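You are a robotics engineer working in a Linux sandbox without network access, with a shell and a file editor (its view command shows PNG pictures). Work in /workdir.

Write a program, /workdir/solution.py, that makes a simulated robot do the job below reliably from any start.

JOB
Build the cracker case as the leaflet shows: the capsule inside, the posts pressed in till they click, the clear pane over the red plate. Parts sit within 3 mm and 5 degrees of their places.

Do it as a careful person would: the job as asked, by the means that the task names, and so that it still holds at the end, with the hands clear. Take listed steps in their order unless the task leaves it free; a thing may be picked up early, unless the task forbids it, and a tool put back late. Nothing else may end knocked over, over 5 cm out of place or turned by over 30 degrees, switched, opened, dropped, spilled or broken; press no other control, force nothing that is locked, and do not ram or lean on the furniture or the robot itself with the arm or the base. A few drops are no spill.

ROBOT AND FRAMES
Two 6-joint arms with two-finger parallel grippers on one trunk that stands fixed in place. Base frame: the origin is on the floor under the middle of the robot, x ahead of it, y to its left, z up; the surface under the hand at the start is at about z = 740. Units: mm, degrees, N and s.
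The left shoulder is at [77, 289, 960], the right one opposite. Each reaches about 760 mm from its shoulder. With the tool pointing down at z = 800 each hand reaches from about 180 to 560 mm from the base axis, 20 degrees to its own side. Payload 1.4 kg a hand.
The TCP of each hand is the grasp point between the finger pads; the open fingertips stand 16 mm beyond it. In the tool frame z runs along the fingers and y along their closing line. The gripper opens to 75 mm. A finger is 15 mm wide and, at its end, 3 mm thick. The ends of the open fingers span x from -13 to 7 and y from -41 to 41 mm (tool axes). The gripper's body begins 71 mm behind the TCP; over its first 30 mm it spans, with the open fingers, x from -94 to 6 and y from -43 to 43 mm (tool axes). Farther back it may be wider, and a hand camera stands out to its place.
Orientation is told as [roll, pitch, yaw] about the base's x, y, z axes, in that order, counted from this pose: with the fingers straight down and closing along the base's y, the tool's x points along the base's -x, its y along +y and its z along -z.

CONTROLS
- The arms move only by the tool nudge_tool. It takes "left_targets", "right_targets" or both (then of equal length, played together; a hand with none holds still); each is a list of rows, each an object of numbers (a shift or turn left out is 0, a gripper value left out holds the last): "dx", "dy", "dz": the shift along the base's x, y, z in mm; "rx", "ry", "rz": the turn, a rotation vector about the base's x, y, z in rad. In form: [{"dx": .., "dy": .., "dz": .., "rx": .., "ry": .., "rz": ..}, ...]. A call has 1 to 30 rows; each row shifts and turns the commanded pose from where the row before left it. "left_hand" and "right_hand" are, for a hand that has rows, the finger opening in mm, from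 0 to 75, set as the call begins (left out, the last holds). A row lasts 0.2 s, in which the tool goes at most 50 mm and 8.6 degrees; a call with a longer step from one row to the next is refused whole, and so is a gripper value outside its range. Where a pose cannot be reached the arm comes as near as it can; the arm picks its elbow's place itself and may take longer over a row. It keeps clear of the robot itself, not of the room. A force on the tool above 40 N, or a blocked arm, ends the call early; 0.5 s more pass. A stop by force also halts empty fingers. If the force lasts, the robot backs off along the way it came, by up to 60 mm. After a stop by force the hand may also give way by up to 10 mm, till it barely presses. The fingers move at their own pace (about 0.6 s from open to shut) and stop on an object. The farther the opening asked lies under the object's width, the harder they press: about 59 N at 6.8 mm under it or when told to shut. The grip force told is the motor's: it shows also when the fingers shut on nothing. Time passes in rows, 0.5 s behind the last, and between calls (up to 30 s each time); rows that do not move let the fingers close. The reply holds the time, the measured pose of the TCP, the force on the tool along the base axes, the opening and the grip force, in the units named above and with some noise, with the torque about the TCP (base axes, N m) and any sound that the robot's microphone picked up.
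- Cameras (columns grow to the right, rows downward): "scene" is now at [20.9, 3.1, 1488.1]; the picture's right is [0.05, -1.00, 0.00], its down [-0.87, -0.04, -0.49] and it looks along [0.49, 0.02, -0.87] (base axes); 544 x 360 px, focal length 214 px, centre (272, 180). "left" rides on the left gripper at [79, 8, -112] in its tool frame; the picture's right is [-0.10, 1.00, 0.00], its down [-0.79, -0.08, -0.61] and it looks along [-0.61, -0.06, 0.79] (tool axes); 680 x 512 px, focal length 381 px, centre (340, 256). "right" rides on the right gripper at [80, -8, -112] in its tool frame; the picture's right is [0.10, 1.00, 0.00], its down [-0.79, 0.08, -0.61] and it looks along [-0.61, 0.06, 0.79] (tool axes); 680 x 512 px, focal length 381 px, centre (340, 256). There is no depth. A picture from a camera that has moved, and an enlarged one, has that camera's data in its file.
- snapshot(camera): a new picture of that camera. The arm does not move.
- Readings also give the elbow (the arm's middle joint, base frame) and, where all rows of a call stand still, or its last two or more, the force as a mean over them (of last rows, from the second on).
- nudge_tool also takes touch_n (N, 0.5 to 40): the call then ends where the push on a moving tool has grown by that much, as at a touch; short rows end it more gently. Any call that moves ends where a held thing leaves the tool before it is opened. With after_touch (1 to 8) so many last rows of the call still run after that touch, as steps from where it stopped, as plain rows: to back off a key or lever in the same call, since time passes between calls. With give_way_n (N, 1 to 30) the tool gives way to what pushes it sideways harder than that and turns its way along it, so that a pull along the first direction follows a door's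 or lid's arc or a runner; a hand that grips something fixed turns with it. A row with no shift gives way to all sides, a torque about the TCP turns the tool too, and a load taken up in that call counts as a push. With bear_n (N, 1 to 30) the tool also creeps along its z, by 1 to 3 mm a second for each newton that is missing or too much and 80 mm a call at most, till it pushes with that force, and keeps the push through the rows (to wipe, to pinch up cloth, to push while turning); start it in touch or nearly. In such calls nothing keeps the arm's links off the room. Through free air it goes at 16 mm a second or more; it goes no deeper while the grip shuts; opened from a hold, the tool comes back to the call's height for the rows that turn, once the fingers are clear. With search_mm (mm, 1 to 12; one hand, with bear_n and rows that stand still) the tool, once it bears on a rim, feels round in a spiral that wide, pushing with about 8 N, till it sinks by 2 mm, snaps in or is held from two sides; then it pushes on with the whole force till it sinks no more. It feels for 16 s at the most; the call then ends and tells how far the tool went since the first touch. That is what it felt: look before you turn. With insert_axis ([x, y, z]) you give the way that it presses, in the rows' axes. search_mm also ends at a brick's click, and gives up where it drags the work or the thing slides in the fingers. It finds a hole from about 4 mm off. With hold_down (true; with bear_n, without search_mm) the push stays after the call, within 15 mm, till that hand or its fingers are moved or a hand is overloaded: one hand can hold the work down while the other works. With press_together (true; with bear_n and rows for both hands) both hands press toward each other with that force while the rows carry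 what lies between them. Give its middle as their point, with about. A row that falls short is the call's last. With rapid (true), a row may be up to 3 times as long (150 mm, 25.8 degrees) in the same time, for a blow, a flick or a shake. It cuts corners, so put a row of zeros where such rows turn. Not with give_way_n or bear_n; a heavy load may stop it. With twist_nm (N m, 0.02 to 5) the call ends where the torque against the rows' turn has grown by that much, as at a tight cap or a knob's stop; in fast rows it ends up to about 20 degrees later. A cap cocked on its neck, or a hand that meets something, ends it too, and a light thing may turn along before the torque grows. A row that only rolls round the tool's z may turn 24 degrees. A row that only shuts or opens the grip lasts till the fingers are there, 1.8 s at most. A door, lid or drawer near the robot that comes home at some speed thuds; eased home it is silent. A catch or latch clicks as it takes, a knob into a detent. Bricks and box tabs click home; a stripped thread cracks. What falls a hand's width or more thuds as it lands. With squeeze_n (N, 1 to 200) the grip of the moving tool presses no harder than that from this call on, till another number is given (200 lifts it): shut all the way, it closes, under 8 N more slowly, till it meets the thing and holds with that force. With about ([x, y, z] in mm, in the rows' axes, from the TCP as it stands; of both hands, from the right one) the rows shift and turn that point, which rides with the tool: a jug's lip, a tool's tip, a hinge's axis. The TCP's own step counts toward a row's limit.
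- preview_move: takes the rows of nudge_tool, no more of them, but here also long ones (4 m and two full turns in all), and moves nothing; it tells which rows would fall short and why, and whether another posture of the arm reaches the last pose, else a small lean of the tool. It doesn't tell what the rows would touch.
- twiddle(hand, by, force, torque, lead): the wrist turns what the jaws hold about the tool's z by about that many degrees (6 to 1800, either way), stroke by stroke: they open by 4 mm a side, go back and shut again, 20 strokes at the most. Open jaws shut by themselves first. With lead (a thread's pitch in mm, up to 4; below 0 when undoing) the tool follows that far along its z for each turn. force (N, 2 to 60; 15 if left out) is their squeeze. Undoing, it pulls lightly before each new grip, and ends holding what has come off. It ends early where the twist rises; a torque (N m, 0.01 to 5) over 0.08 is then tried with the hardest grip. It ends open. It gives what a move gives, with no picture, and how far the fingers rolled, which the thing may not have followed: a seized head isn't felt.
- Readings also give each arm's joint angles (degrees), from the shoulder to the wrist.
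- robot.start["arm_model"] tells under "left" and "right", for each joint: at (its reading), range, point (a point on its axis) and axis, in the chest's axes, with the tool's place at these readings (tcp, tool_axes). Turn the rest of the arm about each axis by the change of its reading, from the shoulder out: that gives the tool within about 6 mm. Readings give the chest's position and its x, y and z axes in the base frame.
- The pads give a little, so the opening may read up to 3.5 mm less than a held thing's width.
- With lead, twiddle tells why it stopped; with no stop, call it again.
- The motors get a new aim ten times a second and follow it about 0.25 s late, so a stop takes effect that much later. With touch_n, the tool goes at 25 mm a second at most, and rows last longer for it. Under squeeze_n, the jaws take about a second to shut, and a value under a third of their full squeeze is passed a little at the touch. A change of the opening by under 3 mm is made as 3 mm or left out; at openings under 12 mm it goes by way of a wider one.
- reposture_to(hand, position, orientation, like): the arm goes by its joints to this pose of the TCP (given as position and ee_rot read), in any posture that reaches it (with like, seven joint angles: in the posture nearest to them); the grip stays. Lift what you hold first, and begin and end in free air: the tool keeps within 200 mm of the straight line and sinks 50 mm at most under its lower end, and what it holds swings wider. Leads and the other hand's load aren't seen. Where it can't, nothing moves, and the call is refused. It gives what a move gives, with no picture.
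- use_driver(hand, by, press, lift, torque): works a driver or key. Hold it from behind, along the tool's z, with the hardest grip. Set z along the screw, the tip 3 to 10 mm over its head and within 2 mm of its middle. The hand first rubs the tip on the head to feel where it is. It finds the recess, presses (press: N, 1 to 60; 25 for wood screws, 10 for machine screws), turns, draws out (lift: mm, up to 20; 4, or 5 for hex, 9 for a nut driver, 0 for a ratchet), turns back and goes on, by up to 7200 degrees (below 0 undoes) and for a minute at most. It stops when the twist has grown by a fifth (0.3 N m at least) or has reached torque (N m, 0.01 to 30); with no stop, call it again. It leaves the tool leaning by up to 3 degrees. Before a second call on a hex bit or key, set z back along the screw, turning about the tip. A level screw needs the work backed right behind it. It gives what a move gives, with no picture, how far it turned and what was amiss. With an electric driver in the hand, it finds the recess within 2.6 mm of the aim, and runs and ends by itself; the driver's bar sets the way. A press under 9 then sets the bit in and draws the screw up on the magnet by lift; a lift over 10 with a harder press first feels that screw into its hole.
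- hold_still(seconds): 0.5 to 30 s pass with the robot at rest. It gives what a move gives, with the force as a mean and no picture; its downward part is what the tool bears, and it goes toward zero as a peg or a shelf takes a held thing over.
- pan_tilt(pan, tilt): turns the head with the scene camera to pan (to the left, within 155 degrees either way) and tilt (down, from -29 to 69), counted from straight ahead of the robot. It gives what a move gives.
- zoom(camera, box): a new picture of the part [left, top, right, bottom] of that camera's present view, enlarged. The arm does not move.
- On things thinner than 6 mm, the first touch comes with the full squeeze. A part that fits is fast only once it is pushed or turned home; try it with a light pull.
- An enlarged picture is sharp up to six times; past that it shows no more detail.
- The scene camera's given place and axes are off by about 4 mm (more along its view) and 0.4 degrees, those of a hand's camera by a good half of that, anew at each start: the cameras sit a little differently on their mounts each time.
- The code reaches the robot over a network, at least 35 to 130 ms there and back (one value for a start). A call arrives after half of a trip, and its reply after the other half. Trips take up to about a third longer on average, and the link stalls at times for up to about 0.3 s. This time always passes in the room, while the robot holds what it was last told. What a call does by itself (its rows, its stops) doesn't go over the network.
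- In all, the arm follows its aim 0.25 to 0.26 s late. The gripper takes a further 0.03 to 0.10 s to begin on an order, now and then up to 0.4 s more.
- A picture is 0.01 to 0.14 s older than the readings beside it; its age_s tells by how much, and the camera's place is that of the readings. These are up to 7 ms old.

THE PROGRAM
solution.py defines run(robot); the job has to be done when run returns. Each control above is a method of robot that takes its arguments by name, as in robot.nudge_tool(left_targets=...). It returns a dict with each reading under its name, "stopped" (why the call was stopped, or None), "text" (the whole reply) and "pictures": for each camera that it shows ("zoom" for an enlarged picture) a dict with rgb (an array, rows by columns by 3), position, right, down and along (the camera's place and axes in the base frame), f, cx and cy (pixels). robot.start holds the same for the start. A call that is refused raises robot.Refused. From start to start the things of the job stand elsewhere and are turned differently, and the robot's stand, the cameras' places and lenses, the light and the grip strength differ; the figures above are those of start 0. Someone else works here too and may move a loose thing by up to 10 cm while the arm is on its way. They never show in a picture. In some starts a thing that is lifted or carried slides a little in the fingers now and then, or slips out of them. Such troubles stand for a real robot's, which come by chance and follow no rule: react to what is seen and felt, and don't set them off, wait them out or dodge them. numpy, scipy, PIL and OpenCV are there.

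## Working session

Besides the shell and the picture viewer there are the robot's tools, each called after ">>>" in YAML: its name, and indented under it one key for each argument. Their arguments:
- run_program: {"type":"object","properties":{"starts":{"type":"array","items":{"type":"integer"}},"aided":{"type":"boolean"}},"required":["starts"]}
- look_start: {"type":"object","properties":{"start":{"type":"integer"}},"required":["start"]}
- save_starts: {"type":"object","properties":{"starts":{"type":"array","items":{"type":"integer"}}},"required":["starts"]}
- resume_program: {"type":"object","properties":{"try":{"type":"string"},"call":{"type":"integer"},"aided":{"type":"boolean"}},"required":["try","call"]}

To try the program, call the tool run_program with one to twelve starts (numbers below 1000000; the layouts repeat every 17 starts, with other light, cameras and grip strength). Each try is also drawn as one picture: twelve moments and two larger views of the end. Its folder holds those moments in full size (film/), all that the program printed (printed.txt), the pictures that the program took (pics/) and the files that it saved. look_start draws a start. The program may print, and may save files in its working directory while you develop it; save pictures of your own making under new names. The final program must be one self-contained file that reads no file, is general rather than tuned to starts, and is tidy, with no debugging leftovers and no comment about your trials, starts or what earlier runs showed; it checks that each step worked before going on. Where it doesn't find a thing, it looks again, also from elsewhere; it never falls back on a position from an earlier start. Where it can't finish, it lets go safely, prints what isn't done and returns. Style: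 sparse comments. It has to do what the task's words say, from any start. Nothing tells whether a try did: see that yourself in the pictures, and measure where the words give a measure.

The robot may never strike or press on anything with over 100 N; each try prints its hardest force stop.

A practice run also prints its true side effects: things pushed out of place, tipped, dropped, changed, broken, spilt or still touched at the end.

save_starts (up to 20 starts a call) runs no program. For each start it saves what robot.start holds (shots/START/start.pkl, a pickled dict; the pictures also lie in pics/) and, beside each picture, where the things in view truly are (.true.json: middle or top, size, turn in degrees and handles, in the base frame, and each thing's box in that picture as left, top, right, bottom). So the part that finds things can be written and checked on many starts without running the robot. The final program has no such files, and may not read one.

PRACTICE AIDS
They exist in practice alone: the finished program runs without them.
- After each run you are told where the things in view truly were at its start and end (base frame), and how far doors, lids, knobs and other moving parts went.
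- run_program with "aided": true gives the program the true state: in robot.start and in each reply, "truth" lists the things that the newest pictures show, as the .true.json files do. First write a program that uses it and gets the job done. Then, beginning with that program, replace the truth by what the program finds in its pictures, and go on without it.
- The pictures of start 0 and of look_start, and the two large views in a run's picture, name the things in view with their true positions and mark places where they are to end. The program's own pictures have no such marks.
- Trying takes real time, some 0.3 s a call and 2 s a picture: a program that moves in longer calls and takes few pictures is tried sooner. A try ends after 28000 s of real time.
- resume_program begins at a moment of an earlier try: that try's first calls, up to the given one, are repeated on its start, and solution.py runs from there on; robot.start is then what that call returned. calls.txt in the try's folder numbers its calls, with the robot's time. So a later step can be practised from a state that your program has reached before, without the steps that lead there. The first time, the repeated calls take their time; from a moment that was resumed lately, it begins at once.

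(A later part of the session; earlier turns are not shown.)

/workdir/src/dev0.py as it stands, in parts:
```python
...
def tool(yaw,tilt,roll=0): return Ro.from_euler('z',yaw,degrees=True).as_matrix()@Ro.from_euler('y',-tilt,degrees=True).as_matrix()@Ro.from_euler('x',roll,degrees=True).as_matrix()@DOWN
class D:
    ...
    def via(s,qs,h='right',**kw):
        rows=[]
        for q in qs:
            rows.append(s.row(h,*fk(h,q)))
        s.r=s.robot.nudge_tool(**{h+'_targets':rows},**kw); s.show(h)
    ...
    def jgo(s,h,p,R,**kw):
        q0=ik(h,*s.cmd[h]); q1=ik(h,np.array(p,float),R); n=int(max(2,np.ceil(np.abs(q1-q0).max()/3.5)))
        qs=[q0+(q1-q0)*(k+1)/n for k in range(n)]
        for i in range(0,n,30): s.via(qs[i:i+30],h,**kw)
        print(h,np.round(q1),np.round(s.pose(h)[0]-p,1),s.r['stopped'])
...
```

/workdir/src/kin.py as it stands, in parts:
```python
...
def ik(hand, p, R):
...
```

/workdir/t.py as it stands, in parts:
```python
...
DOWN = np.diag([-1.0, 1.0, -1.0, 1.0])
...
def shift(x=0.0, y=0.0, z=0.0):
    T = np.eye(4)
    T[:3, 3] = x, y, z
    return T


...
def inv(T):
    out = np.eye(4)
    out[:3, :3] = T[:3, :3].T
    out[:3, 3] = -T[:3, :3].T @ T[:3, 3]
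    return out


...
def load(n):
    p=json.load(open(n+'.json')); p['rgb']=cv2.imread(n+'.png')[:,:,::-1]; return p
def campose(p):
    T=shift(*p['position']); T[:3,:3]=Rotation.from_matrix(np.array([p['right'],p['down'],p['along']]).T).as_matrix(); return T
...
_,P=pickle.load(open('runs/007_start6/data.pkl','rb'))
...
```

```bash
cd /workdir && cat t.py; cat dbg.py; cat mont.py; cat solution.py | tail -60
```

```text
"""Builds the cracker case: capsule, posts, panes, top frame, lid.

Models of the parts are fitted to the edges in the pictures of all three cameras. The fits place the
parts, and they teach each arm how far it truly is from its readings. Lengths in mm, angles in degrees.
"""
import functools
import itertools

import cv2
import numpy as np
from scipy.spatial import ConvexHull
from scipy.spatial.transform import Rotation

TABLE = 740.0
PLINTH_HEIGHT = 24.0
SOCKET = 70.0
POST_HEIGHT = 130.0
TENON = 14.0
PANE = 128.0
DOWN = np.diag([-1.0, 1.0, -1.0, 1.0])


class Failed(Exception):
    """A step did not work."""


# ---------------------------------------------------------------- poses

def shift(x=0.0, y=0.0, z=0.0):
    T = np.eye(4)
    T[:3, 3] = x, y, z
    return T


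def turn(axis, degrees):
    i, j = {'x': (1, 2), 'y': (2, 0), 'z': (0, 1)}[axis]
    T = np.eye(4)
    T[i, i] = T[j, j] = np.cos(np.radians(degrees))
    T[j, i] = np.sin(np.radians(degrees))
    T[i, j] = -T[j, i]
    return T


def flat(x, y, z, yaw):
    return shift(x, y, z) @ turn('z', yaw)


def pointing(yaw, tilt=0.0):
    """The tool pointing down, its fingers swung forward by tilt, then turned by yaw."""
    return turn('z', yaw) @ turn('y', -tilt) @ DOWN


def yaw_of(T):
    return float(np.degrees(np.arctan2(T[1, 0], T[0, 0])))


def lean_of(T):
    return float(np.degrees(np.arccos(np.clip(T[2, 2], -1, 1))))


def wrap(angle, period=360.0):
    return (angle + period / 2) % period - period / 2


def inv(T):
    out = np.eye(4)
    out[:3, :3] = T[:3, :3].T
    out[:3, 3] = -T[:3, :3].T @ T[:3, 3]
    return out


def apply(T, points):
    return np.asarray(points, float) @ T[:3, :3].T + T[:3, 3]


def exp6(d):
    T = shift(*d[:3])
    T[:3, :3] = Rotation.from_rotvec(d[3:], degrees=True).as_matrix()
    return T


def log6(T):
    return np.r_[T[:3, 3], Rotation.from_matrix(T[:3, :3]).as_rotvec(degrees=True)]


def apart(A, B):
    d = log6(inv(A) @ B)
    return np.linalg.norm(d[:3]), np.linalg.norm(d[3:])


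# ---------------------------------------------------------------- shapes

COLOURS = dict(wood=(150, 115, 75), plinth=(135, 85, 55), hole=(35, 20, 12), red=(190, 45, 45),
               blue=(45, 80, 130), orange=(225, 120, 30), white=(185, 180, 172), metal=(112, 92, 72),
               holder=(150, 115, 60), black=(42, 42, 42), robot=(42, 42, 42))
PAINT = {name: i for i, name in enumerate(COLOURS)}


class Shape:
    """Convex solids, each given as (corners, paint) or (corners, paint, paint of the top)."""

    def __init__(self, solids):
        planes, paints, owner, edges = [], [], [], []
        for k, (corners, paint, *top) in enumerate(solids):
            hull = ConvexHull(corners).equations
            hull = hull[np.unique(np.round(hull, 3) + 0.0, axis=0, return_index=True)[1]]
            on = (np.abs(corners @ hull[:, :3].T + hull[:, 3]) < 0.01).astype(int)
            edges += [corners[pair] for pair in np.argwhere(np.triu(on @ on.T >= 2, 1))]
            planes += list(hull)
            paints += [PAINT[top[0] if top and plane[2] > 0.9 else paint] for plane in hull]
            owner += [k] * len(hull)
        self.planes, self.paints, self.owner, self.edges = map(np.array, (planes, paints, owner, edges))
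        self.starts = np.flatnonzero(np.diff(self.owner, prepend=-1))
        self.corners = np.vstack([solid[0] for solid in solids])
        self.middle = (self.corners.min(0) + self.corners.max(0)) / 2
        self.radius = np.linalg.norm(self.corners - self.middle, axis=1).max()

    def distance(self, points):
        heights = points @ self.planes[:, :3].T + self.planes[:, 3]
        return np.maximum.reduceat(heights, self.starts, axis=-1).min(-1)

    def hit(self, origin, rays):
        """Depth of the first hit of each ray, and the plane that it hits."""
        slope = rays @ self.planes[:, :3].T
        slope[np.abs(slope) < 1e-9] = 1e-9
        t = -(self.planes[:, :3] @ origin + self.planes[:, 3]) / slope
        entering = np.where(slope < 0, t, -np.inf)
        near = np.maximum.reduceat(entering, self.starts, axis=1)
        far = np.minimum.reduceat(np.where(slope > 0, t, np.inf), self.starts, axis=1)
        near[(near > far) | (near < 20)] = np.inf
        first = near.argmin(1)
        return near.min(1), np.where(self.owner == first[:, None], entering, -np.inf).argmax(1)


def box(x, y, z):
    spans = [s if isinstance(s, tuple) else (-s, s) for s in (x, y, z)]
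    return np.array(list(itertools.product(*spans)), float)


def drum(radius, z, sides=32):
    a = np.arange(sides) * 2 * np.pi / sides
    return np.array([(radius * np.cos(t), radius * np.sin(t), h) for t in a for h in z])


def around(corners, count=4):
    return [apply(turn('z', k * 360 / count), corners) for k in range(count)]


def ring(inner, outer, z, count=24):
    c, s = np.cos(np.pi / count), np.sin(np.pi / count)
    return around(np.array([(r * c, r * s * k, h) for r in (inner, outer) for k in (-1, 1) for h in z]), count)


def painted(solids, *paints):
    return [(corners, *paints) for corners in solids]


def hand_solids(opening, side):
    """Fingers, slide, barrel, wrist and camera of a gripper, in its tool frame."""
    solids = []
    for s in (-1, 1):
        def cut(z, back, thick):
            return [(x, s * (opening / 2 + y), z) for x in (back, 7) for y in (0, thick)]
        solids += [np.array(cut(16, -9, 3) + cut(-14, -37, 8)), np.array(cut(-14, -37, 8) + cut(-48, -70, 28))]
    wide = max(52.0, opening / 2 + 28)
    return solids + [box((-94, 8), wide, (-88, -48)), drum(31, (-150, -88), 8) - (44, 0, 0),
                     box((-15, 85), (8 * side - 6, 8 * side + 6), (-130, -116)),
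                     box((70, 102), (8 * side - 14, 8 * side + 14), (-137, -105))]


# The plinth's frame lies on its top face, with the red plate toward -y; a post's at its shoulder;
# a pane's in the middle of its lower edge; the others' in the middle of their undersides.
PLINTH = Shape([(box(90, 90, (-PLINTH_HEIGHT, 0)), 'plinth'), (box(52, (-92, -78), (-PLINTH_HEIGHT + 1, 0.3)), 'red')]
               + painted(around(box(6.6, 6.6, (-1, 0.05)) + (SOCKET, SOCKET, 0)), 'hole')
               + painted(ring(21.2, 25.2, (0, 7)), 'white'))
POST = Shape(painted(around(box((2, 10), (2, 10), (0, POST_HEIGHT))) + [box(5, 5, (0, POST_HEIGHT))], 'metal', 'white'))
BLUE_PANE = Shape([(box(PANE / 2, 1.5, (0, PANE)), 'blue')])
CLEAR_PANE = Shape(painted([box(58, 1.5, (z, z + 5)) for z in (6, 117)]
                           + [box((x, x + 5), 1.5, (6, 122)) for x in (-58, 53)], 'white'))
CAPSULE = Shape([(drum(20, (0, 23)), 'white'), (drum(20.5, (23, 32)), 'orange')])
FRAME = Shape(painted(around(box((50, 86), 86, (10, 20))) + around(box((82, 86), 86, (0, 10))), 'blue'))
LID = Shape([(box(59, 59, (6, 11)), 'red'), (box(48, 48, (0, 6)), 'red'), (drum(11, (11, 37), 24), 'black')])
POST_HOLDER = Shape([(box(105, 28, (0, 22)), 'holder')])
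PANE_SLOTS = (-67.5, -22.5, 22.5, 67.5)
PANE_HOLDER = Shape(painted([box(60, 90, (0, 10))] + [box(50, (y + a, y + b), (10, 34)) for y in PANE_SLOTS
                                                     for a, b in ((-10, -2), (2, 10))], 'holder'))


# ---------------------------------------------------------------- fitting models to pictures

FEATURES = np.array([[1 / 3, 1, 0], [1 / 3, -1, -1], [1 / 3, 0, 1]], np.float32) * np.float32([0.5, 1, 1])
SHADES = np.log(np.array(list(COLOURS.values())) + 20.0) @ FEATURES


class Node:
    """A pose relative to a parent, with its uncertainty along and about its own axes."""

    def __init__(self, T, sigma=0.0, parent=None, shape=None, name=''):
        self.parent, self.shape, self.name = parent, shape, name
        self.put(T, sigma)

    def put(self, T, sigma):
        self.T = T.copy()
        sigma = np.ravel(sigma).astype(float)
        self.cov = np.diag(np.repeat(sigma, 6 // len(sigma)) ** 2 + 1e-8)

    def loosen(self, sigma):
        sigma = np.ravel(sigma).astype(float)
        self.cov = self.cov + np.diag(np.repeat(sigma, 6 // len(sigma)) ** 2)

    def attach(self, parent, sigma):
        pose = self.pose
        self.parent = parent
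        self.put(inv(parent.pose) @ pose if parent else pose, sigma)

    @property
    def pose(self):
        return self.parent.pose @ self.T if self.parent else self.T

    @property
    def at(self):
        return self.pose[:3, 3]

    def chain(self):
        return [self] + (self.parent.chain() if self.parent else [])


class View:
    """A picture and the node of the camera that took it."""

    def __init__(self, picture, camera):
        self.rgb, self.camera, self.f = np.ascontiguousarray(picture['rgb'][:, :, :3]), camera, float(picture['f'])
        self.centre = np.array([picture['cx'], picture['cy']]) - 0.5
        self.size = np.array(self.rgb.shape[1::-1])

    def smooth(self):
        return cv2.GaussianBlur(self.rgb.astype(np.float32), (0, 0), 0.7)

    def shades(self):
        return np.log(self.smooth + 20) @ FEATURES

    def project(self, points):
        p = apply(inv(self.camera.pose), points)
        return p[..., :2] / np.maximum(p[..., 2:], 1.0) * self.f + self.centre

    def inside(self, pixels, margin=0):
        return ((pixels > margin) & (pixels < self.size - 1 - margin)).all(-1)

    def rays(self, pixels):
        d = (np.asarray(pixels, float) - self.centre) / self.f
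        return np.concatenate([d, np.ones_like(d[..., :1])], -1) @ self.camera.pose[:3, :3].T

    def on_plane(self, pixels, z):
        rays = self.rays(pixels)
        return self.camera.at + rays * (z - self.camera.at[2]) / rays[..., 2:]

    def cast(self, pixels, bodies):
        """Depth, paint and normal of what the model shows at these pixels."""
        rays, origin = self.rays(pixels), self.camera.at
        depth, paint, normal = np.full(len(rays), np.inf), np.zeros(len(rays), int), np.zeros((len(rays), 3))
        unit = rays / np.linalg.norm(rays, axis=1, keepdims=True)
        for body in bodies:
            T, shape = body.pose, body.shape
            to_middle = apply(T, shape.middle) - origin
            near = np.flatnonzero(to_middle @ to_middle - (unit @ to_middle) ** 2 < shape.radius ** 2)
            if len(near):
                t, plane = shape.hit(apply(inv(T), origin), rays[near] @ T[:3, :3])
                closer = t < depth[near]
                near, plane = near[closer], plane[closer]
                depth[near], paint[near] = t[closer], shape.paints[plane]
                normal[near] = shape.planes[plane, :3] @ T[:3, :3].T
        return depth, paint, normal


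class Edges:
    """Points along the edges of one body that a view should show."""

    def __init__(self, view, body, scene, spacing=7.0):
        self.view, self.body = view, body
        T, edges = body.pose, body.shape.edges
        to_camera = inv(view.camera.pose) @ T
        ends = apply(to_camera, edges)
        length = np.linalg.norm(np.diff(view.project(apply(T, edges)), axis=1)[:, 0], axis=1)
        count = np.where((ends[..., 2].max(1) > 25) & (length > 2), np.clip(length // spacing, 1, 120), 0).astype(int)
        edge = np.repeat(np.arange(len(edges)), count)
        along = (np.arange(len(edge)) - np.repeat(np.cumsum(count) - count, count) + 0.5) / count[edge]
        direction = edges[edge, 1] - edges[edge, 0]
        points = edges[edge, 0] + direction * along[:, None]
        depth = apply(to_camera, points)[:, 2]
        pixels = view.project(apply(T, points))
        keep = view.inside(pixels, 4) & (depth > 25)
        edge, direction, points, depth, pixels = (a[keep] for a in (edge, direction, points, depth, pixels))
        tangent = view.project(apply(T, points + direction * 0.01)) - pixels
        normal = tangent[:, ::-1] * (1, -1) / (np.linalg.norm(tangent, axis=1, keepdims=True) + 1e-12)
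        rays = np.vstack([pixels + normal * k for k in (-0.05, 0.05, -1.8, 1.8)])
        d, paint, facing = (a.reshape(4, len(pixels), *a.shape[1:]) for a in view.cast(rays, scene))
        touches = np.abs(d[:2] - depth) < 1.0
        same = touches.all(0) & (paint[0] == paint[1]) & ((facing[0] * facing[1]).sum(1) > 0.9)
        keep = touches.any(0) & (d[:2].min(0) > depth - 1.0) & ~same & (paint != PAINT['robot']).all(0)
        self.points, self.normal, self.pixels, self.depth, edge = (a[keep] for a in (points, normal, pixels, depth, edge))
        step = (SHADES[paint[1]] - SHADES[paint[0]])[keep]
        size = np.linalg.norm(step, axis=1)
        self.known = (size > 0.3) & ((paint[0] == paint[2]) & (paint[1] == paint[3]))[keep]
        self.step = step / np.maximum(size, 0.3)[:, None]
        self.full = np.where(self.known, np.clip(0.4 * size, 0.12, 0.3), 0.09)
        self.trust = np.where(self.known, 1.0, 0.4) / np.sqrt(np.maximum(np.bincount(edge)[edge] / 3, 1))

    def __len__(self):
        return len(self.points)

    def response(self, change):
        """How well changes of shade across the points (points, ..., 3) match the expected ones; 1 is good."""
        shape = (-1,) + (1,) * (change.ndim - 2)
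        signed = (change * self.step.reshape(shape + (3,))).sum(-1)
        plain = np.sqrt((change * change).sum(-1))
        return np.where(self.known.reshape(shape), signed, plain) / self.full.reshape(shape)

    def search(self, reach):
        """Finds up to four edges in the picture within reach of each point."""
        s = np.arange(-reach - 4, reach + 5, dtype=float)
        n = self.normal[:, None]
        grid = self.pixels[:, None] + n * s[:, None]
        profile = np.mean([cv2.remap(self.view.smooth, (grid + k * n[..., ::-1] * (1, -1)).astype(np.float32), None,
                                     cv2.INTER_LINEAR, borderMode=cv2.BORDER_REPLICATE) for k in (-2, -1, 0, 1, 2)], 0)
        shade = np.log(profile + 20) @ FEATURES
        r = self.response(shade[:, 2:] - shade[:, :-2]) * 1.6
        peak = np.where((r[:, 3:-3] >= r[:, 2:-4]) & (r[:, 3:-3] > r[:, 4:-2]), r[:, 3:-3], 0)
        best = np.argsort(-peak, axis=1)[:, :4]
        rows = np.arange(len(peak))[:, None]
        strength = peak[rows, best]
        self.strength = np.clip(strength - 0.3, 0, 1) * np.sqrt(np.maximum(strength, 0) / (strength[:, :1] + 1e-6))
        slope = np.linalg.norm(profile[:, 2:] - profile[:, :-2], axis=2)
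        best = best + 3
        best += np.argmax([slope[rows, best + k] for k in (-1, 0, 1)], 0) - 1
        a, b, c = (slope[rows, best + k] for k in (-1, 0, 1))
        self.offset = s[1:-1][best] + np.clip((a - c) / np.minimum(2 * (a - 2 * b + c), -1e-6), -0.6, 0.6)

    def misfit(self):
        now = self.view.project(apply(self.body.pose, self.points))
        return self.offset - ((now - self.pixels) * self.normal).sum(1)[:, None]

    def slack(self):
        return np.hypot(0.45, 0.12 * self.view.f / self.depth)

    def matched(self):
        near = np.abs(self.misfit()) < 2.5 * self.slack()[:, None]
        return np.minimum(2 * (self.strength * near).max(1), 1)

    def jacobian(self, nodes):
        """Pixels (points, 2) that the points move for each freedom of the nodes."""
        camera, world = self.view.camera.pose, apply(self.body.pose, self.points)
        p = apply(inv(camera), world)
        g = (camera[:3, :2].T - (p[:, :2] / p[:, 2:])[..., None] * camera[:3, 2]) * (self.view.f / p[:, 2])[:, None, None]
        J = np.zeros((len(p), 2, 6 * len(nodes)))
        moves, sees = self.body.chain(), self.view.camera.chain()
        for k, node in enumerate(nodes):
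            sign = (node in moves) - (node in sees)
            if sign:
                T = node.pose
                J[..., 6 * k:6 * k + 3] = sign * g @ T[:3, :3]
                J[..., 6 * k + 3:6 * k + 6] = sign * np.radians(np.cross((world - T[:3, 3])[:, None], g) @ T[:3, :3])
        return J


def visible_edges(views, bodies, scene, spacing=7.0):
    return [e for e in (Edges(v, b, scene, spacing) for v in views for b in bodies) if len(e)]


def scatter(view, bodies, scene, node, rng):
    """The step of a node, within its uncertainty, that brings the bodies' edges onto those of the picture."""
    groups = visible_edges([view], bodies, scene, 14.0)
    if not groups:
        return np.zeros(6)
    root = np.linalg.cholesky(node.cov)
    slopes = [(e.jacobian([node]) @ root).astype(np.float32) for e in groups]
    motion = np.vstack(slopes).reshape(-1, 6)
    metric = motion.T @ motion / len(motion)
    total = sum(e.trust.sum() for e in groups)
    tries = np.vstack([np.zeros(6), rng.normal(size=(900, 6)) * 1.3])
    widest = np.clip(np.sqrt(np.trace(metric)) / 3, 2, 9)
    for blur in np.geomspace(widest, 1.2, 5):
        image = cv2.GaussianBlur(view.shades, (0, 0), blur)
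        score = -0.003 * total * (tries ** 2).sum(1)
        for e, J in zip(groups, slopes):
            at = e.pixels[:, None].astype(np.float32) + (J @ tries.T.astype(np.float32)).transpose(0, 2, 1)
            across = (e.normal[:, None] * blur * 1.2).astype(np.float32)
            change = np.subtract(*(cv2.remap(image, at + k * across, None, cv2.INTER_LINEAR,
                                             borderMode=cv2.BORDER_REPLICATE) for k in (1, -1)))
            r = np.clip(e.response(change) * 0.6, -0.5, 1)
            score += (e.trust * np.where(e.known, 1, 0.6 / blur ** 0.5)) @ r
        leaders = []
        for i in np.argsort(-score)[:200]:
            if len(leaders) < 8 and all((tries[i] - o) @ metric @ (tries[i] - o) > (0.5 * blur) ** 2 for o in leaders):
                leaders.append(tries[i])
        spread = np.linalg.cholesky(np.linalg.inv(metric / (0.45 * blur) ** 2 + np.eye(6) * 2))
        tries = np.vstack([leaders, np.repeat(leaders, 50, 0) + rng.normal(size=(50 * len(leaders), 6)) @ spread.T])
    return root @ tries[0]


def fit(views, bodies, scene, nodes, rough=(), reach=7):
    """Moves the nodes till the bodies' edges lie on those of the views, and narrows their uncertainty.

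    rough lists (view, bodies, node) for nodes that have to be searched for first. Returns, for each
    body, the share of its edges that were found and how much edge there was to find.
    """
    priors = [node.T.copy() for node in nodes]
    belief = np.zeros((6 * len(nodes),) * 2)
    for k, node in enumerate(nodes):
        belief[6 * k:6 * k + 6, 6 * k:6 * k + 6] = np.linalg.inv(node.cov)
    rng = np.random.default_rng(0)
    for view, guides, node in rough:
        node.T = node.T @ exp6(scatter(view, guides, scene, node, rng))
    groups, H = [], belief
    for widths in ((reach / 2, reach / 3, reach / 4), (reach / 4, reach / 7, 0, 0, 0)):
        groups = visible_edges(views, bodies, scene)
        for e in groups:
            e.search(int(max(4, 2.2 * widths[0])))
            e.slopes = np.einsum('ni,nij->nj', e.normal, e.jacobian(nodes))
        for width in widths:
            H = belief.copy()
            pull = -belief @ np.concatenate([log6(inv(T) @ node.T) for T, node in zip(priors, nodes)])
            for e in groups:
                r, sigma = e.misfit(), np.hypot(e.slack(), width)[:, None]
                w = e.strength * np.exp(-0.5 * (r / (1.3 * sigma)) ** 2)
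                w *= e.trust[:, None] / (w.sum(1, keepdims=True) + 0.15) / sigma ** 2
                H += e.slopes.T @ (e.slopes * w.sum(1)[:, None])
                pull += e.slopes.T @ (w * r).sum(1)
            for node, step in zip(nodes, np.linalg.solve(H, pull).reshape(-1, 6)):
                node.T = node.T @ exp6(step)
    cov = np.linalg.inv(H)
    for k, node in enumerate(nodes):
        node.cov = cov[6 * k:6 * k + 6, 6 * k:6 * k + 6]
    return Match(groups, nodes, cov)


class Match:
    """The outcome of a fit."""

    def __init__(self, groups, nodes, cov):
        self.groups, self.nodes, self.cov = groups, nodes, cov
        self.found = [e.matched() for e in groups]

    def tally(self, body=None, camera=None):
        pairs = [(e.trust, found) for e, found in zip(self.groups, self.found)
                 if body in (None, e.body) and camera in (None, e.view.camera)]
        return sum(t @ f for t, f in pairs), sum(t.sum() for t, _ in pairs)

    def share(self, body=None, camera=None):
        found, total = self.tally(body, camera)
        return found / (total + 1.0)
import json,pickle,time,dbg
from mont import mont
np.set_printoptions(precision=2,suppress=True,linewidth=200)
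def load(n):
    p=json.load(open(n+'.json')); p['rgb']=cv2.imread(n+'.png')[:,:,::-1]; return p
def campose(p):
    T=shift(*p['position']); T[:3,:3]=Rotation.from_matrix(np.array([p['right'],p['down'],p['along']]).T).as_matrix(); return T
S=(3,3,0,0,0,1)
pl=Node(flat(435,134,764,177),S,shape=PLINTH,name='pl'); fr=Node(flat(382,351,740,-97),S,shape=FRAME,name='fr'); lid=Node(flat(560,411,740,174),S,shape=LID,name='lid'); cap=Node(flat(553,-37,740,0),(3,3,0,0,0,0),shape=CAPSULE,name='cap')
ph=Node(flat(335.5,-84,740,-82),S,shape=POST_HOLDER,name='ph'); posts=[Node(shift(x,0,22),(.3,.3,.3,.5,.5,1),ph,POST,'post') for x in (-78,-26,26,78)]
rk=Node(flat(514,-167,740,-101),S,shape=PANE_HOLDER,name='rack'); panes=[Node(shift(0,y,10),(1,.5,0,1,0,.5),rk,CLEAR_PANE if i==1 else BLUE_PANE,'pane') for i,y in enumerate(PANE_SLOTS)]
things=[pl,fr,lid,cap,ph,rk]+posts+panes
_,P=pickle.load(open('runs/007_start6/data.pkl','rb'))
ps=[load(f'runs/002_start6/pics/0{k}_zoom') for k in (12,13,14)]+[P['s_pl'],P['s_lid']]
cam=Node(campose(ps[0]),(4,.4)); V=[View(p,cam) for p in ps]
t=time.time()
m=fit(V,things,things,[cam]+things,rough=[(V[3],[pl],pl),(V[0],panes,rk),(V[1],posts,ph),(V[2],[fr],fr),(V[4],[lid],lid),(V[0],[cap],cap)])
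print(time.time()-t, log6(inv(campose(ps[0]))@cam.T))
for b in things: print(b.name,log6(b.T),round(m.share(b),2),round(m.tally(b)[1]))
mont([dbg.overlay(m,v) for v in V],'pics/a.png',3)
ims=[]
for n,z in (('posts',['posts_z']),('pl',['pl_z1','pl_z2']),('fr',[]),('lid',[])):
    p=P[n]; r=p['reply']; h=p['cam']
    T=shift(*r[h+'_position']); T[:3,:3]=Rotation.from_euler('xyz',r[h+'_ee_rot'],degrees=True).as_matrix(); T=T@DOWN
    hand=Node(T,(7,2.5),shape=Shape(painted(hand_solids(75,1 if h=='left' else -1),'robot'))); c=Node(inv(T)@campose(p),0,hand)
    W=[View(P[k],c) for k in [n]+z]; t=time.time()
    m=fit(W,things,things+[hand],[hand],rough=[(W[0],things,hand)])
    print(n,time.time()-t,log6(inv(T)@hand.T),np.sqrt(np.diag(hand.cov)),m.share())
    ims+=[dbg.overlay(m,v) for v in W]; dbg.wire(W[0],[hand],ims[-len(W)])
mont([ims[i] for i in (0,1,2,4,5,6)],'pics/b.png',2)
import numpy as np,cv2
def overlay(match,view,k=1,gain=1.2):
    im=cv2.resize(np.clip(view.rgb[:,:,::-1]*gain,0,255).astype(np.uint8),None,fx=k,fy=k,interpolation=cv2.INTER_CUBIC)
    for e,f in zip(match.groups,match.found):
        if e.view is not view: continue
        T=e.body.pose; now=view.project(e.points@T[:3,:3].T+T[:3,3])
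        for u,ok,kn in zip(now,f,e.known):
            c=((0,255,0) if kn else (255,255,0)) if ok>.5 else ((0,0,255) if kn else (255,0,255))
            cv2.circle(im,tuple(np.round(((u+.5)*k-.5)*16).astype(int).tolist()),18,c,-1,cv2.LINE_AA,4)
    return im
def wire(view,bodies,im=None,col=(0,255,255)):
    im=view.rgb[:,:,::-1].copy() if im is None else im
    for b in bodies:
        T=b.pose
        for a,c in view.project(b.shape.edges@T[:3,:3].T+T[:3,3]):
            if np.abs([a,c]).max()<5000: cv2.line(im,tuple(a.astype(int).tolist()),tuple(c.astype(int).tolist()),col,1)
    return im
import sys,cv2,numpy as np
def mont(files,out,cols=2,scale=1.0):
    ims=[cv2.imread(f) if isinstance(f,str) else f for f in files]
    H=max(i.shape[0] for i in ims);W=max(i.shape[1] for i in ims)
    ims=[cv2.copyMakeBorder(i,0,H-i.shape[0],0,W-i.shape[1],0) for i in ims]
    while len(ims)%cols: ims.append(ims[0]*0)
    m=np.vstack([np.hstack(ims[i:i+cols]) for i in range(0,len(ims),cols)])
    if scale!=1: m=cv2.resize(m,None,fx=scale,fy=scale,interpolation=cv2.INTER_AREA if scale<1 else cv2.INTER_CUBIC)
    cv2.imwrite(out,m)
if __name__=='__main__': mont(sys.argv[3:],'/workdir/pics/a.png',int(sys.argv[1]),float(sys.argv[2]))
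        p=s.robot.snapshot(camera=cam)['pictures'][cam] if cam!='scene' else s.robot.start['pictures']['scene']
        q=np.array([p['right'],p['down'],p['along']])@(np.array(P)-p['position']); u=q[:2]/q[2]*p['f']+[p['cx'],p['cy']]
        r=size/q[2]*p['f']/2; a=p['cx']/p['cy']
        return s.pic(cam,name,[max(0,u[0]-r*a),max(0,u[1]-r),min(2*p['cx'],u[0]+r*a),min(2*p['cy'],u[1]+r)])
def wrap(a, period=360.0):
    return (a + period / 2) % period - period / 2
def fk(hand, q):
    s = 1 if hand == 'left' else -1
    q1, q2, _, q4, q5, q6, q7 = q
    A = Ro.from_euler('z', -s * q1, degrees=True).as_matrix()
    Y = lambda a: A @ Ro.from_euler('y', a, degrees=True).as_matrix()
    p2 = np.array([60, 300 * s, 960.]) + 20 * A[:, 0]
    p4 = p2 + 264 * Y(q2)[:, 2]
    p5 = p4 + Y(q2 + q4 - 90) @ [245, 0, 60]
    B = Y(q2 + q4 + q5 - 180)
    w = p5 - 74 * B[:, 2]
    R = B @ Ro.from_euler('XZ', [s * (q6 - 90), s * q7], degrees=True).as_matrix() @ DOWN
    return w + R @ [44, 0, 166.3], R
def ik(hand, p, R):
    s = 1 if hand == 'left' else -1
    w = p - R @ [44, 0, 166.3] - [60, 300 * s, 960.]
    az = np.degrees(np.arctan2(w[1], w[0]))
    A = Ro.from_euler('z', az, degrees=True).as_matrix()
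    P, ro, sp = Ro.from_matrix(A.T @ R @ DOWN).as_euler('YXZ', degrees=True)
    r = np.hypot(w[0], w[1]) - 20 + 74 * np.sin(np.radians(P)); z = w[2] + 74 * np.cos(np.radians(P))
    L = np.hypot(245, 60); d = np.hypot(r, z)
    bend = np.degrees(np.arccos(np.clip((d * d - 264 ** 2 - L * L) / (2 * 264 * L), -1, 1)))
    q2 = np.degrees(np.arctan2(r, z) - np.arctan2(L * np.sin(np.radians(bend)), 264 + L * np.cos(np.radians(bend))))
    q4 = bend + np.degrees(np.arctan2(60, 245))
    return np.array([-s * az, q2, 0, q4, P + 180 - q2 - q4, 90 + s * ro, s * sp])
def run(robot):
    d=D(robot)
    def st(h,t=''):
        print(t,d.r[h+'_position'],d.r[h+'_ee_rot'],np.round(d.cmd[h][0],1),d.r[h+'_force'],d.r[h+'_ft_torque'],d.r[h+'_gripper_width'],d.r['stopped'],[l for l in d.r['text'].split('\n') if 'sound' in l or 'heard' in l])
    h='left'
    d.jgo(h,[435,135,850],tool(-20,0))
    d.go(h,[435,135,795],tool(-20,0))
    d.go(h,[435,135,765],tool(-20,0),touch_n=5,step=3); st(h,'touch')
    p=d.pose(h)[0]
    d.r=robot.nudge_tool(left_targets=[{'dx':0}]); st(h,'zero')
    d.r=robot.nudge_tool(left_targets=[{'dz':3}]); st(h,'up3')
    d.r=robot.nudge_tool(left_targets=[{'dx':0}]*4,left_hand=0); st(h,'grip')
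    d.pic('left','g')
    for i in range(4):
        d.r=robot.nudge_tool(left_targets=[{'dx':4}]*5); st(h,'drag')
    for i in range(4):
        d.r=robot.nudge_tool(left_targets=[{'rz':-0.035}]*5); st(h,'turn')
    d.r=robot.nudge_tool(left_targets=[{'dx':0}]*4,left_hand=75); st(h,'open')
    d.r=robot.nudge_tool(left_targets=[{'dz':40}]*4+[{'dx':-30,'dy':40}]*5); st(h,'up')
    h='right'
    d.jgo(h,[448,-154,940],tool(79,0),right_hand=35)
    d.go(h,[448,-154,860],tool(79,0),step=10); st(h,'down')
    d.r=robot.nudge_tool(right_targets=[{'dx':0}]*6,right_hand=0); st(h,'grip')
    d.pic('right','g2'); d.pic('scene','s0')
    for i in range(3):
        d.r=robot.nudge_tool(right_targets=[{'dx':-2,'dy':0.4}]*5); st(h,'drag')
    d.pic('scene','s1')
    d.r=robot.nudge_tool(right_targets=[{'dx':0}]*4,right_hand=35); st(h,'open')
    d.r=robot.nudge_tool(right_targets=[{'dz':20}]*4); st(h,'up')
    d.save()
```

```bash
cd /workdir && awk '/^import json,pickle,time,dbg/{f=1} f' t.py > tb.py && python3 - <<'E'
s=open('tb.py').read()
s=s.replace("p=P[n]; r=p['reply']; h=p['cam']\n    T=shift(*r[h+'_position']); T[:3,:3]=Rotation.from_euler('xyz',r[h+'_ee_rot'],degrees=True).as_matrix(); T=T@DOWN",
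"p=P[n]; h=p['cam']\n    T=campose(p)@inv(MOUNT[h])")
s=s.replace("ims=[]\n","""ims=[]
st=pickle.load(open('shots/6/start.pkl','rb'))
def rd(r,h):
    T=shift(*r[h+'_position']); T[:3,:3]=Rotation.from_euler('xyz',r[h+'_ee_rot'],degrees=True).as_matrix(); return T@DOWN
MOUNT={h:inv(rd(st,h))@campose(st['pictures'][h]) for h in ('left','right')}
print(MOUNT)
""")
open('tb.py','w').write(s)
E
cat src/a_geometry.py src/b_vision.py tb.py > t.py && python3 t.py
```

```text
0.506598711013794 [ 0.83  2.14 -7.26  0.19 -0.25  0.28]
pl [435.68 133.93 764.    -0.    -0.   176.75] 0.81 189
fr [381.68 351.6  740.    -0.    -0.   -96.45] 0.86 170
lid [560.75 412.56 740.     0.     0.   174.16] 0.55 115
cap [553.76 -36.81 740.     0.    -0.     0.  ] 0.78 52
ph [335.82 -84.82 740.    -0.    -0.   -82.3 ] 0.81 22
rack [ 514.36 -167.36  740.     -0.     -0.   -101.3 ] 0.66 59
post [-78.08   0.05  21.95  -0.04  -0.    -0.41] 0.85 78
post [-26.07   0.16  22.01   0.06   0.02  -0.17] 0.8 56
post [26.07  0.18 22.05  0.06  0.   -0.23] 0.75 54
post [78.04  0.18 22.06  0.08  0.05  0.1 ] 0.79 55
pane [ -0.07 -66.93  10.     0.17  -0.    -0.04] 0.96 39
pane [  0.13 -22.49  10.    -0.22  -0.    -0.05] 0.49 45
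pane [-0.32 22.56 10.   -0.11 -0.   -0.15] 0.86 19
pane [-0.09 67.56 10.   -0.13 -0.   -0.12] 0.95 22
{'left': array([[  -0.09,   -0.79,   -0.61,   79.71],
       [   1.  ,   -0.08,   -0.06,    7.17],
       [  -0.  ,   -0.61,    0.79, -112.2 ],
       [   0.  ,    0.  ,    0.  ,    1.  ]]), 'right': array([[   0.1 ,   -0.79,   -0.61,   79.76],
       [   1.  ,    0.08,    0.06,   -7.89],
       [   0.  ,   -0.61,    0.79, -111.95],
       [   0.  ,    0.  ,    0.  ,    1.  ]])}
posts 0.3555290699005127 [-0.29  7.47  1.99  0.44 -3.68 -1.54] [0.03 0.02 0.05 0.01 0.01 0.01] 0.7875749798163203
pl 0.29390430450439453 [-4.63 -2.05  0.76 -1.26 -2.46 -0.83] [0.1  0.06 0.07 0.02 0.04 0.01] 0.5994026903457931
fr 0.14159059524536133 [-2.57  1.52  1.49 -1.09 -2.48 -0.89] [0.17 0.16 0.12 0.05 0.06 0.03] 0.7230838185032764
lid 0.07623720169067383 [-3.16  1.11  0.79 -0.83 -2.7  -0.88] [0.2  0.33 0.28 0.17 0.13 0.06] 0.7717932830356314
```

View /workdir/start0/pics/000_scene.png

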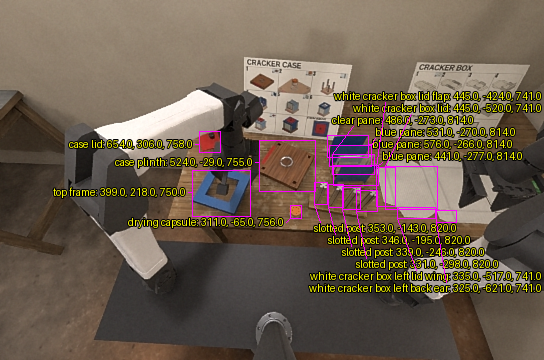

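View /workdir/pics/b.png

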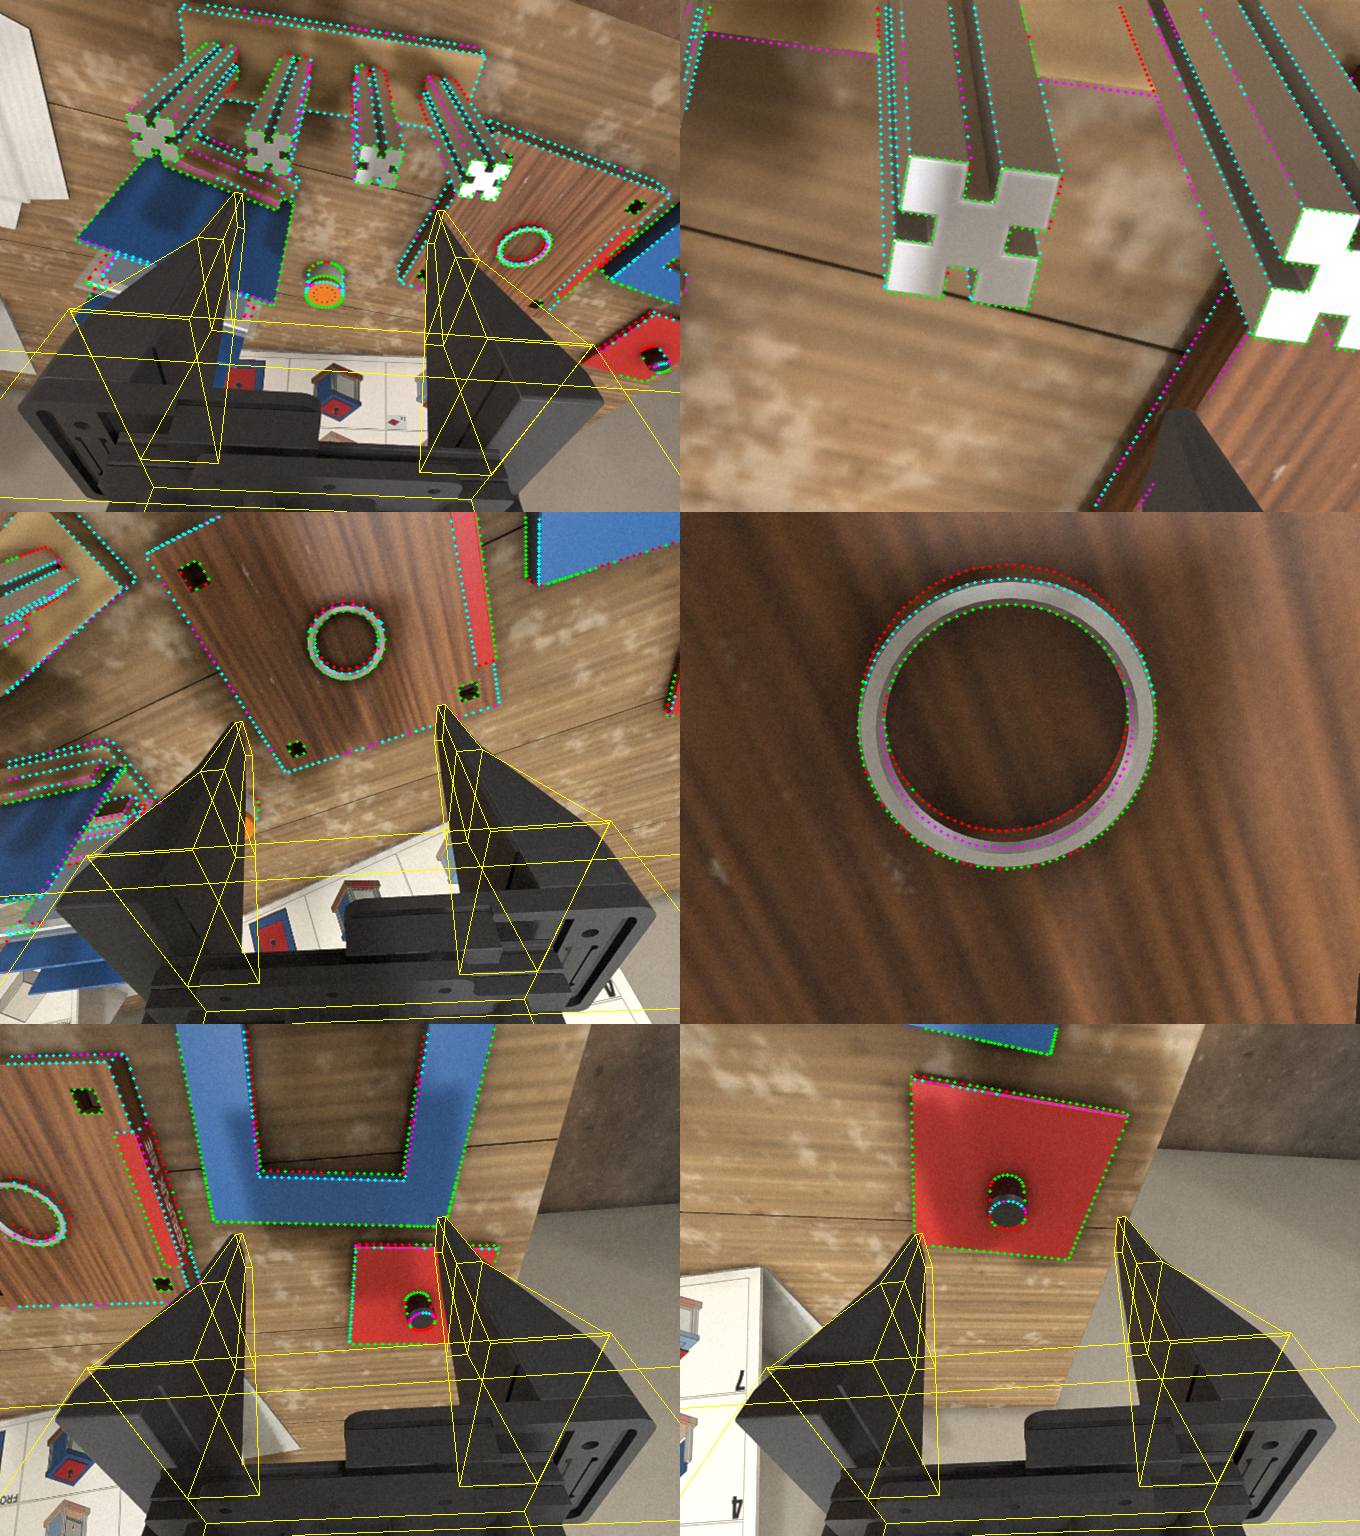

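```bash
cd /workdir && cat > ex.py <<'E'
def run(robot):
    d=D(robot)
    h='left'
    d.jgo(h,[440,135,870],tool(-20,0))
    q0=ik(h,*d.cmd[h])
    out=[]
    for j in (0,1,3,4,5,6):
        for o in (3,2,1.5,1,.5,0,-.5,-1,-1.5,-2.5,-2,-1.5,-1,-.5,0,.5,1,1.5):
            q=q0.copy(); q[j]+=o
            d.via([q,q],h)
            p=dict(robot.snapshot(camera=h)['pictures'][h])
            r={k:v for k,v in d.r.items() if k!='pictures'}
            out.append((j,o,q,r,p))
    pickle.dump(out,open('sweep.pkl','wb'))
    print(d.r['text'])
    print({k:v for k,v in p.items() if k!='rgb'})
E
cat src/dev0.py src/kin.py ex.py > solution.py
```

```text
(no output)
```

>>> run_program:
  starts: [6]

```text
start 6: the program ran to its end; ended at 113 s after 217 calls; force stops 0; side effects: none; picture: runs/009_start6/film.png
truly, at the start (base frame, mm): case plinth middle [435.0, 135.0, 755.0], turned 177.0 degrees; blue pane middle [580.0, -180.0, 814.0], turned -101.0 degrees; blue pane middle [448.0, -154.0, 814.0], turned -101.0 degrees; blue pane middle [536.0, -171.0, 814.0], turned -101.0 degrees; clear pane middle [492.0, -163.0, 814.0], turned -101.0 degrees; drying capsule middle [553.0, -37.0, 756.0], turned -91.0 degrees; top frame middle [382.0, 351.0, 750.0], turned -97.0 degrees; case lid middle [560.0, 411.0, 758.0], turned 174.0 degrees; slotted post middle [325.0, -7.0, 820.0], turned -82.0 degrees; slotted post middle [332.0, -58.0, 820.0], turned -82.0 degrees; slotted post middle [339.0, -110.0, 820.0], turned -82.0 degrees; slotted post middle [346.0, -161.0, 820.0], turned -82.0 degrees; white cracker box left lid wing middle [335.0, -417.0, 741.0], turned to 0.0 degrees (shut 90.0, open 0.0); white cracker box left back ear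 middle [325.0, -521.0, 741.0], turned to 0.0 degrees (shut 90.0, open 0.0); white cracker box lid middle [445.0, -420.0, 741.0], turned to 0.0 degrees (shut 90.0, open 0.0); white cracker box back wall middle [445.0, -521.0, 741.0], turned to -0.0 degrees (shut 90.0, open 0.0)
truly, at the end (base frame, mm): case plinth middle [435.0, 135.0, 755.0], turned 177.0 degrees; blue pane middle [580.0, -180.0, 814.0], turned -101.0 degrees; blue pane middle [448.0, -154.0, 814.0], turned -101.0 degrees; blue pane middle [536.0, -171.0, 814.0], turned -101.0 degrees; clear pane middle [492.0, -163.0, 814.0], turned -101.0 degrees; drying capsule middle [553.0, -37.0, 756.0], turned -91.0 degrees; top frame middle [382.0, 351.0, 750.0], turned -97.0 degrees; slotted post middle [325.0, -7.0, 820.0], turned -82.0 degrees; slotted post middle [332.0, -58.0, 820.0], turned -82.0 degrees; slotted post middle [339.0, -110.0, 820.0], turned -82.0 degrees; slotted post middle [346.0, -161.0, 820.0], turned -82.0 degrees; white cracker box left lid wing middle [335.0, -417.0, 741.0], turned to 0.0 degrees (shut 90.0, open 0.0); white cracker box left back ear middle [325.0, -521.0, 741.0], turned to 0.0 degrees (shut 90.0, open 0.0); post holder middle [335.0, -84.0, 751.0], turned -82.0 degrees; white cracker box lid middle [445.0, -420.0, 741.0], turned to 0.0 degrees (shut 90.0, open 0.0); white cracker box back wall middle [445.0, -521.0, 741.0], turned to -0.0 degrees (shut 90.0, open 0.0)
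truly, parts that move: white cracker box left lid wing turns from 90 (shut) to 0 (open) degrees: 0 at the start, 0 to 0 on the way, 0 at the end; white cracker box left back ear turns from 90 (shut) to 0 (open) degrees: 0 at the start, 0 to 0 on the way, 0 at the end; white cracker box lid turns from 90 (shut) to 0 (open) degrees: 0 at the start, 0 to 0 on the way, 0 at the end; white cracker box back wall turns from 90 (shut) to 0 (open) degrees: -0 at the start, -0 to -0 on the way, -0 at the end
left [23. 46.  0. 66. 68. 90.  3.] [-2.2  2.3  2.5] None
time_s: 112.6
left_position: [440.4, 133.9, 870.0]
left_ee_rot: [0.0, 0.1, -18.8]
left_force: [0.2, 0.4, -0.2]
left_ft_torque: [0.02, -0.01, -0.02]
left_gripper_width: 75.1
left_gripper_force: 0.1
left_joint angles: [23.1, 45.8, 0.0, 65.6, 68.6, 90.0, 4.3]
left_elbow: [252.0, 218.0, 1144.0]
right_position: [290.5, -426.2, 961.7]
right_ee_rot: [-0.6, 0.2, -0.3]
right_force: [-0.4, 0.6, -0.8]
right_ft_torque: [-0.02, 0.05, 0.01]
right_gripper_width: 75.1
right_gripper_force: 0.1
right_joint angles: [-24.4, 6.6, 0.0, 101.8, 71.5, 90.7, -24.1]
right_elbow: [105.9, -321.0, 1222.0]
left joints allow a turn about the tool's z of: [120.0, -110.0]
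chest position: [-0.1, 0.1, 960.0]
chest axes: [[1.0, 0.0, 0.0], [0.0, 1.0, 0.0], [0.0, 0.0, 1.0]]
head pan, tilt: [13.3, 66.8]
{'position': array([367.3, 166.3, 982.6]), 'right': array([0.4121, 0.9111, 0.0011]), 'down': array([ 0.7208, -0.3268,  0.6113]), 'along': array([ 0.5573, -0.2511, -0.7914]), 'f': 381.0, 'cx': 340.0, 'cy': 256.0, 'age_s': 0.111}
```

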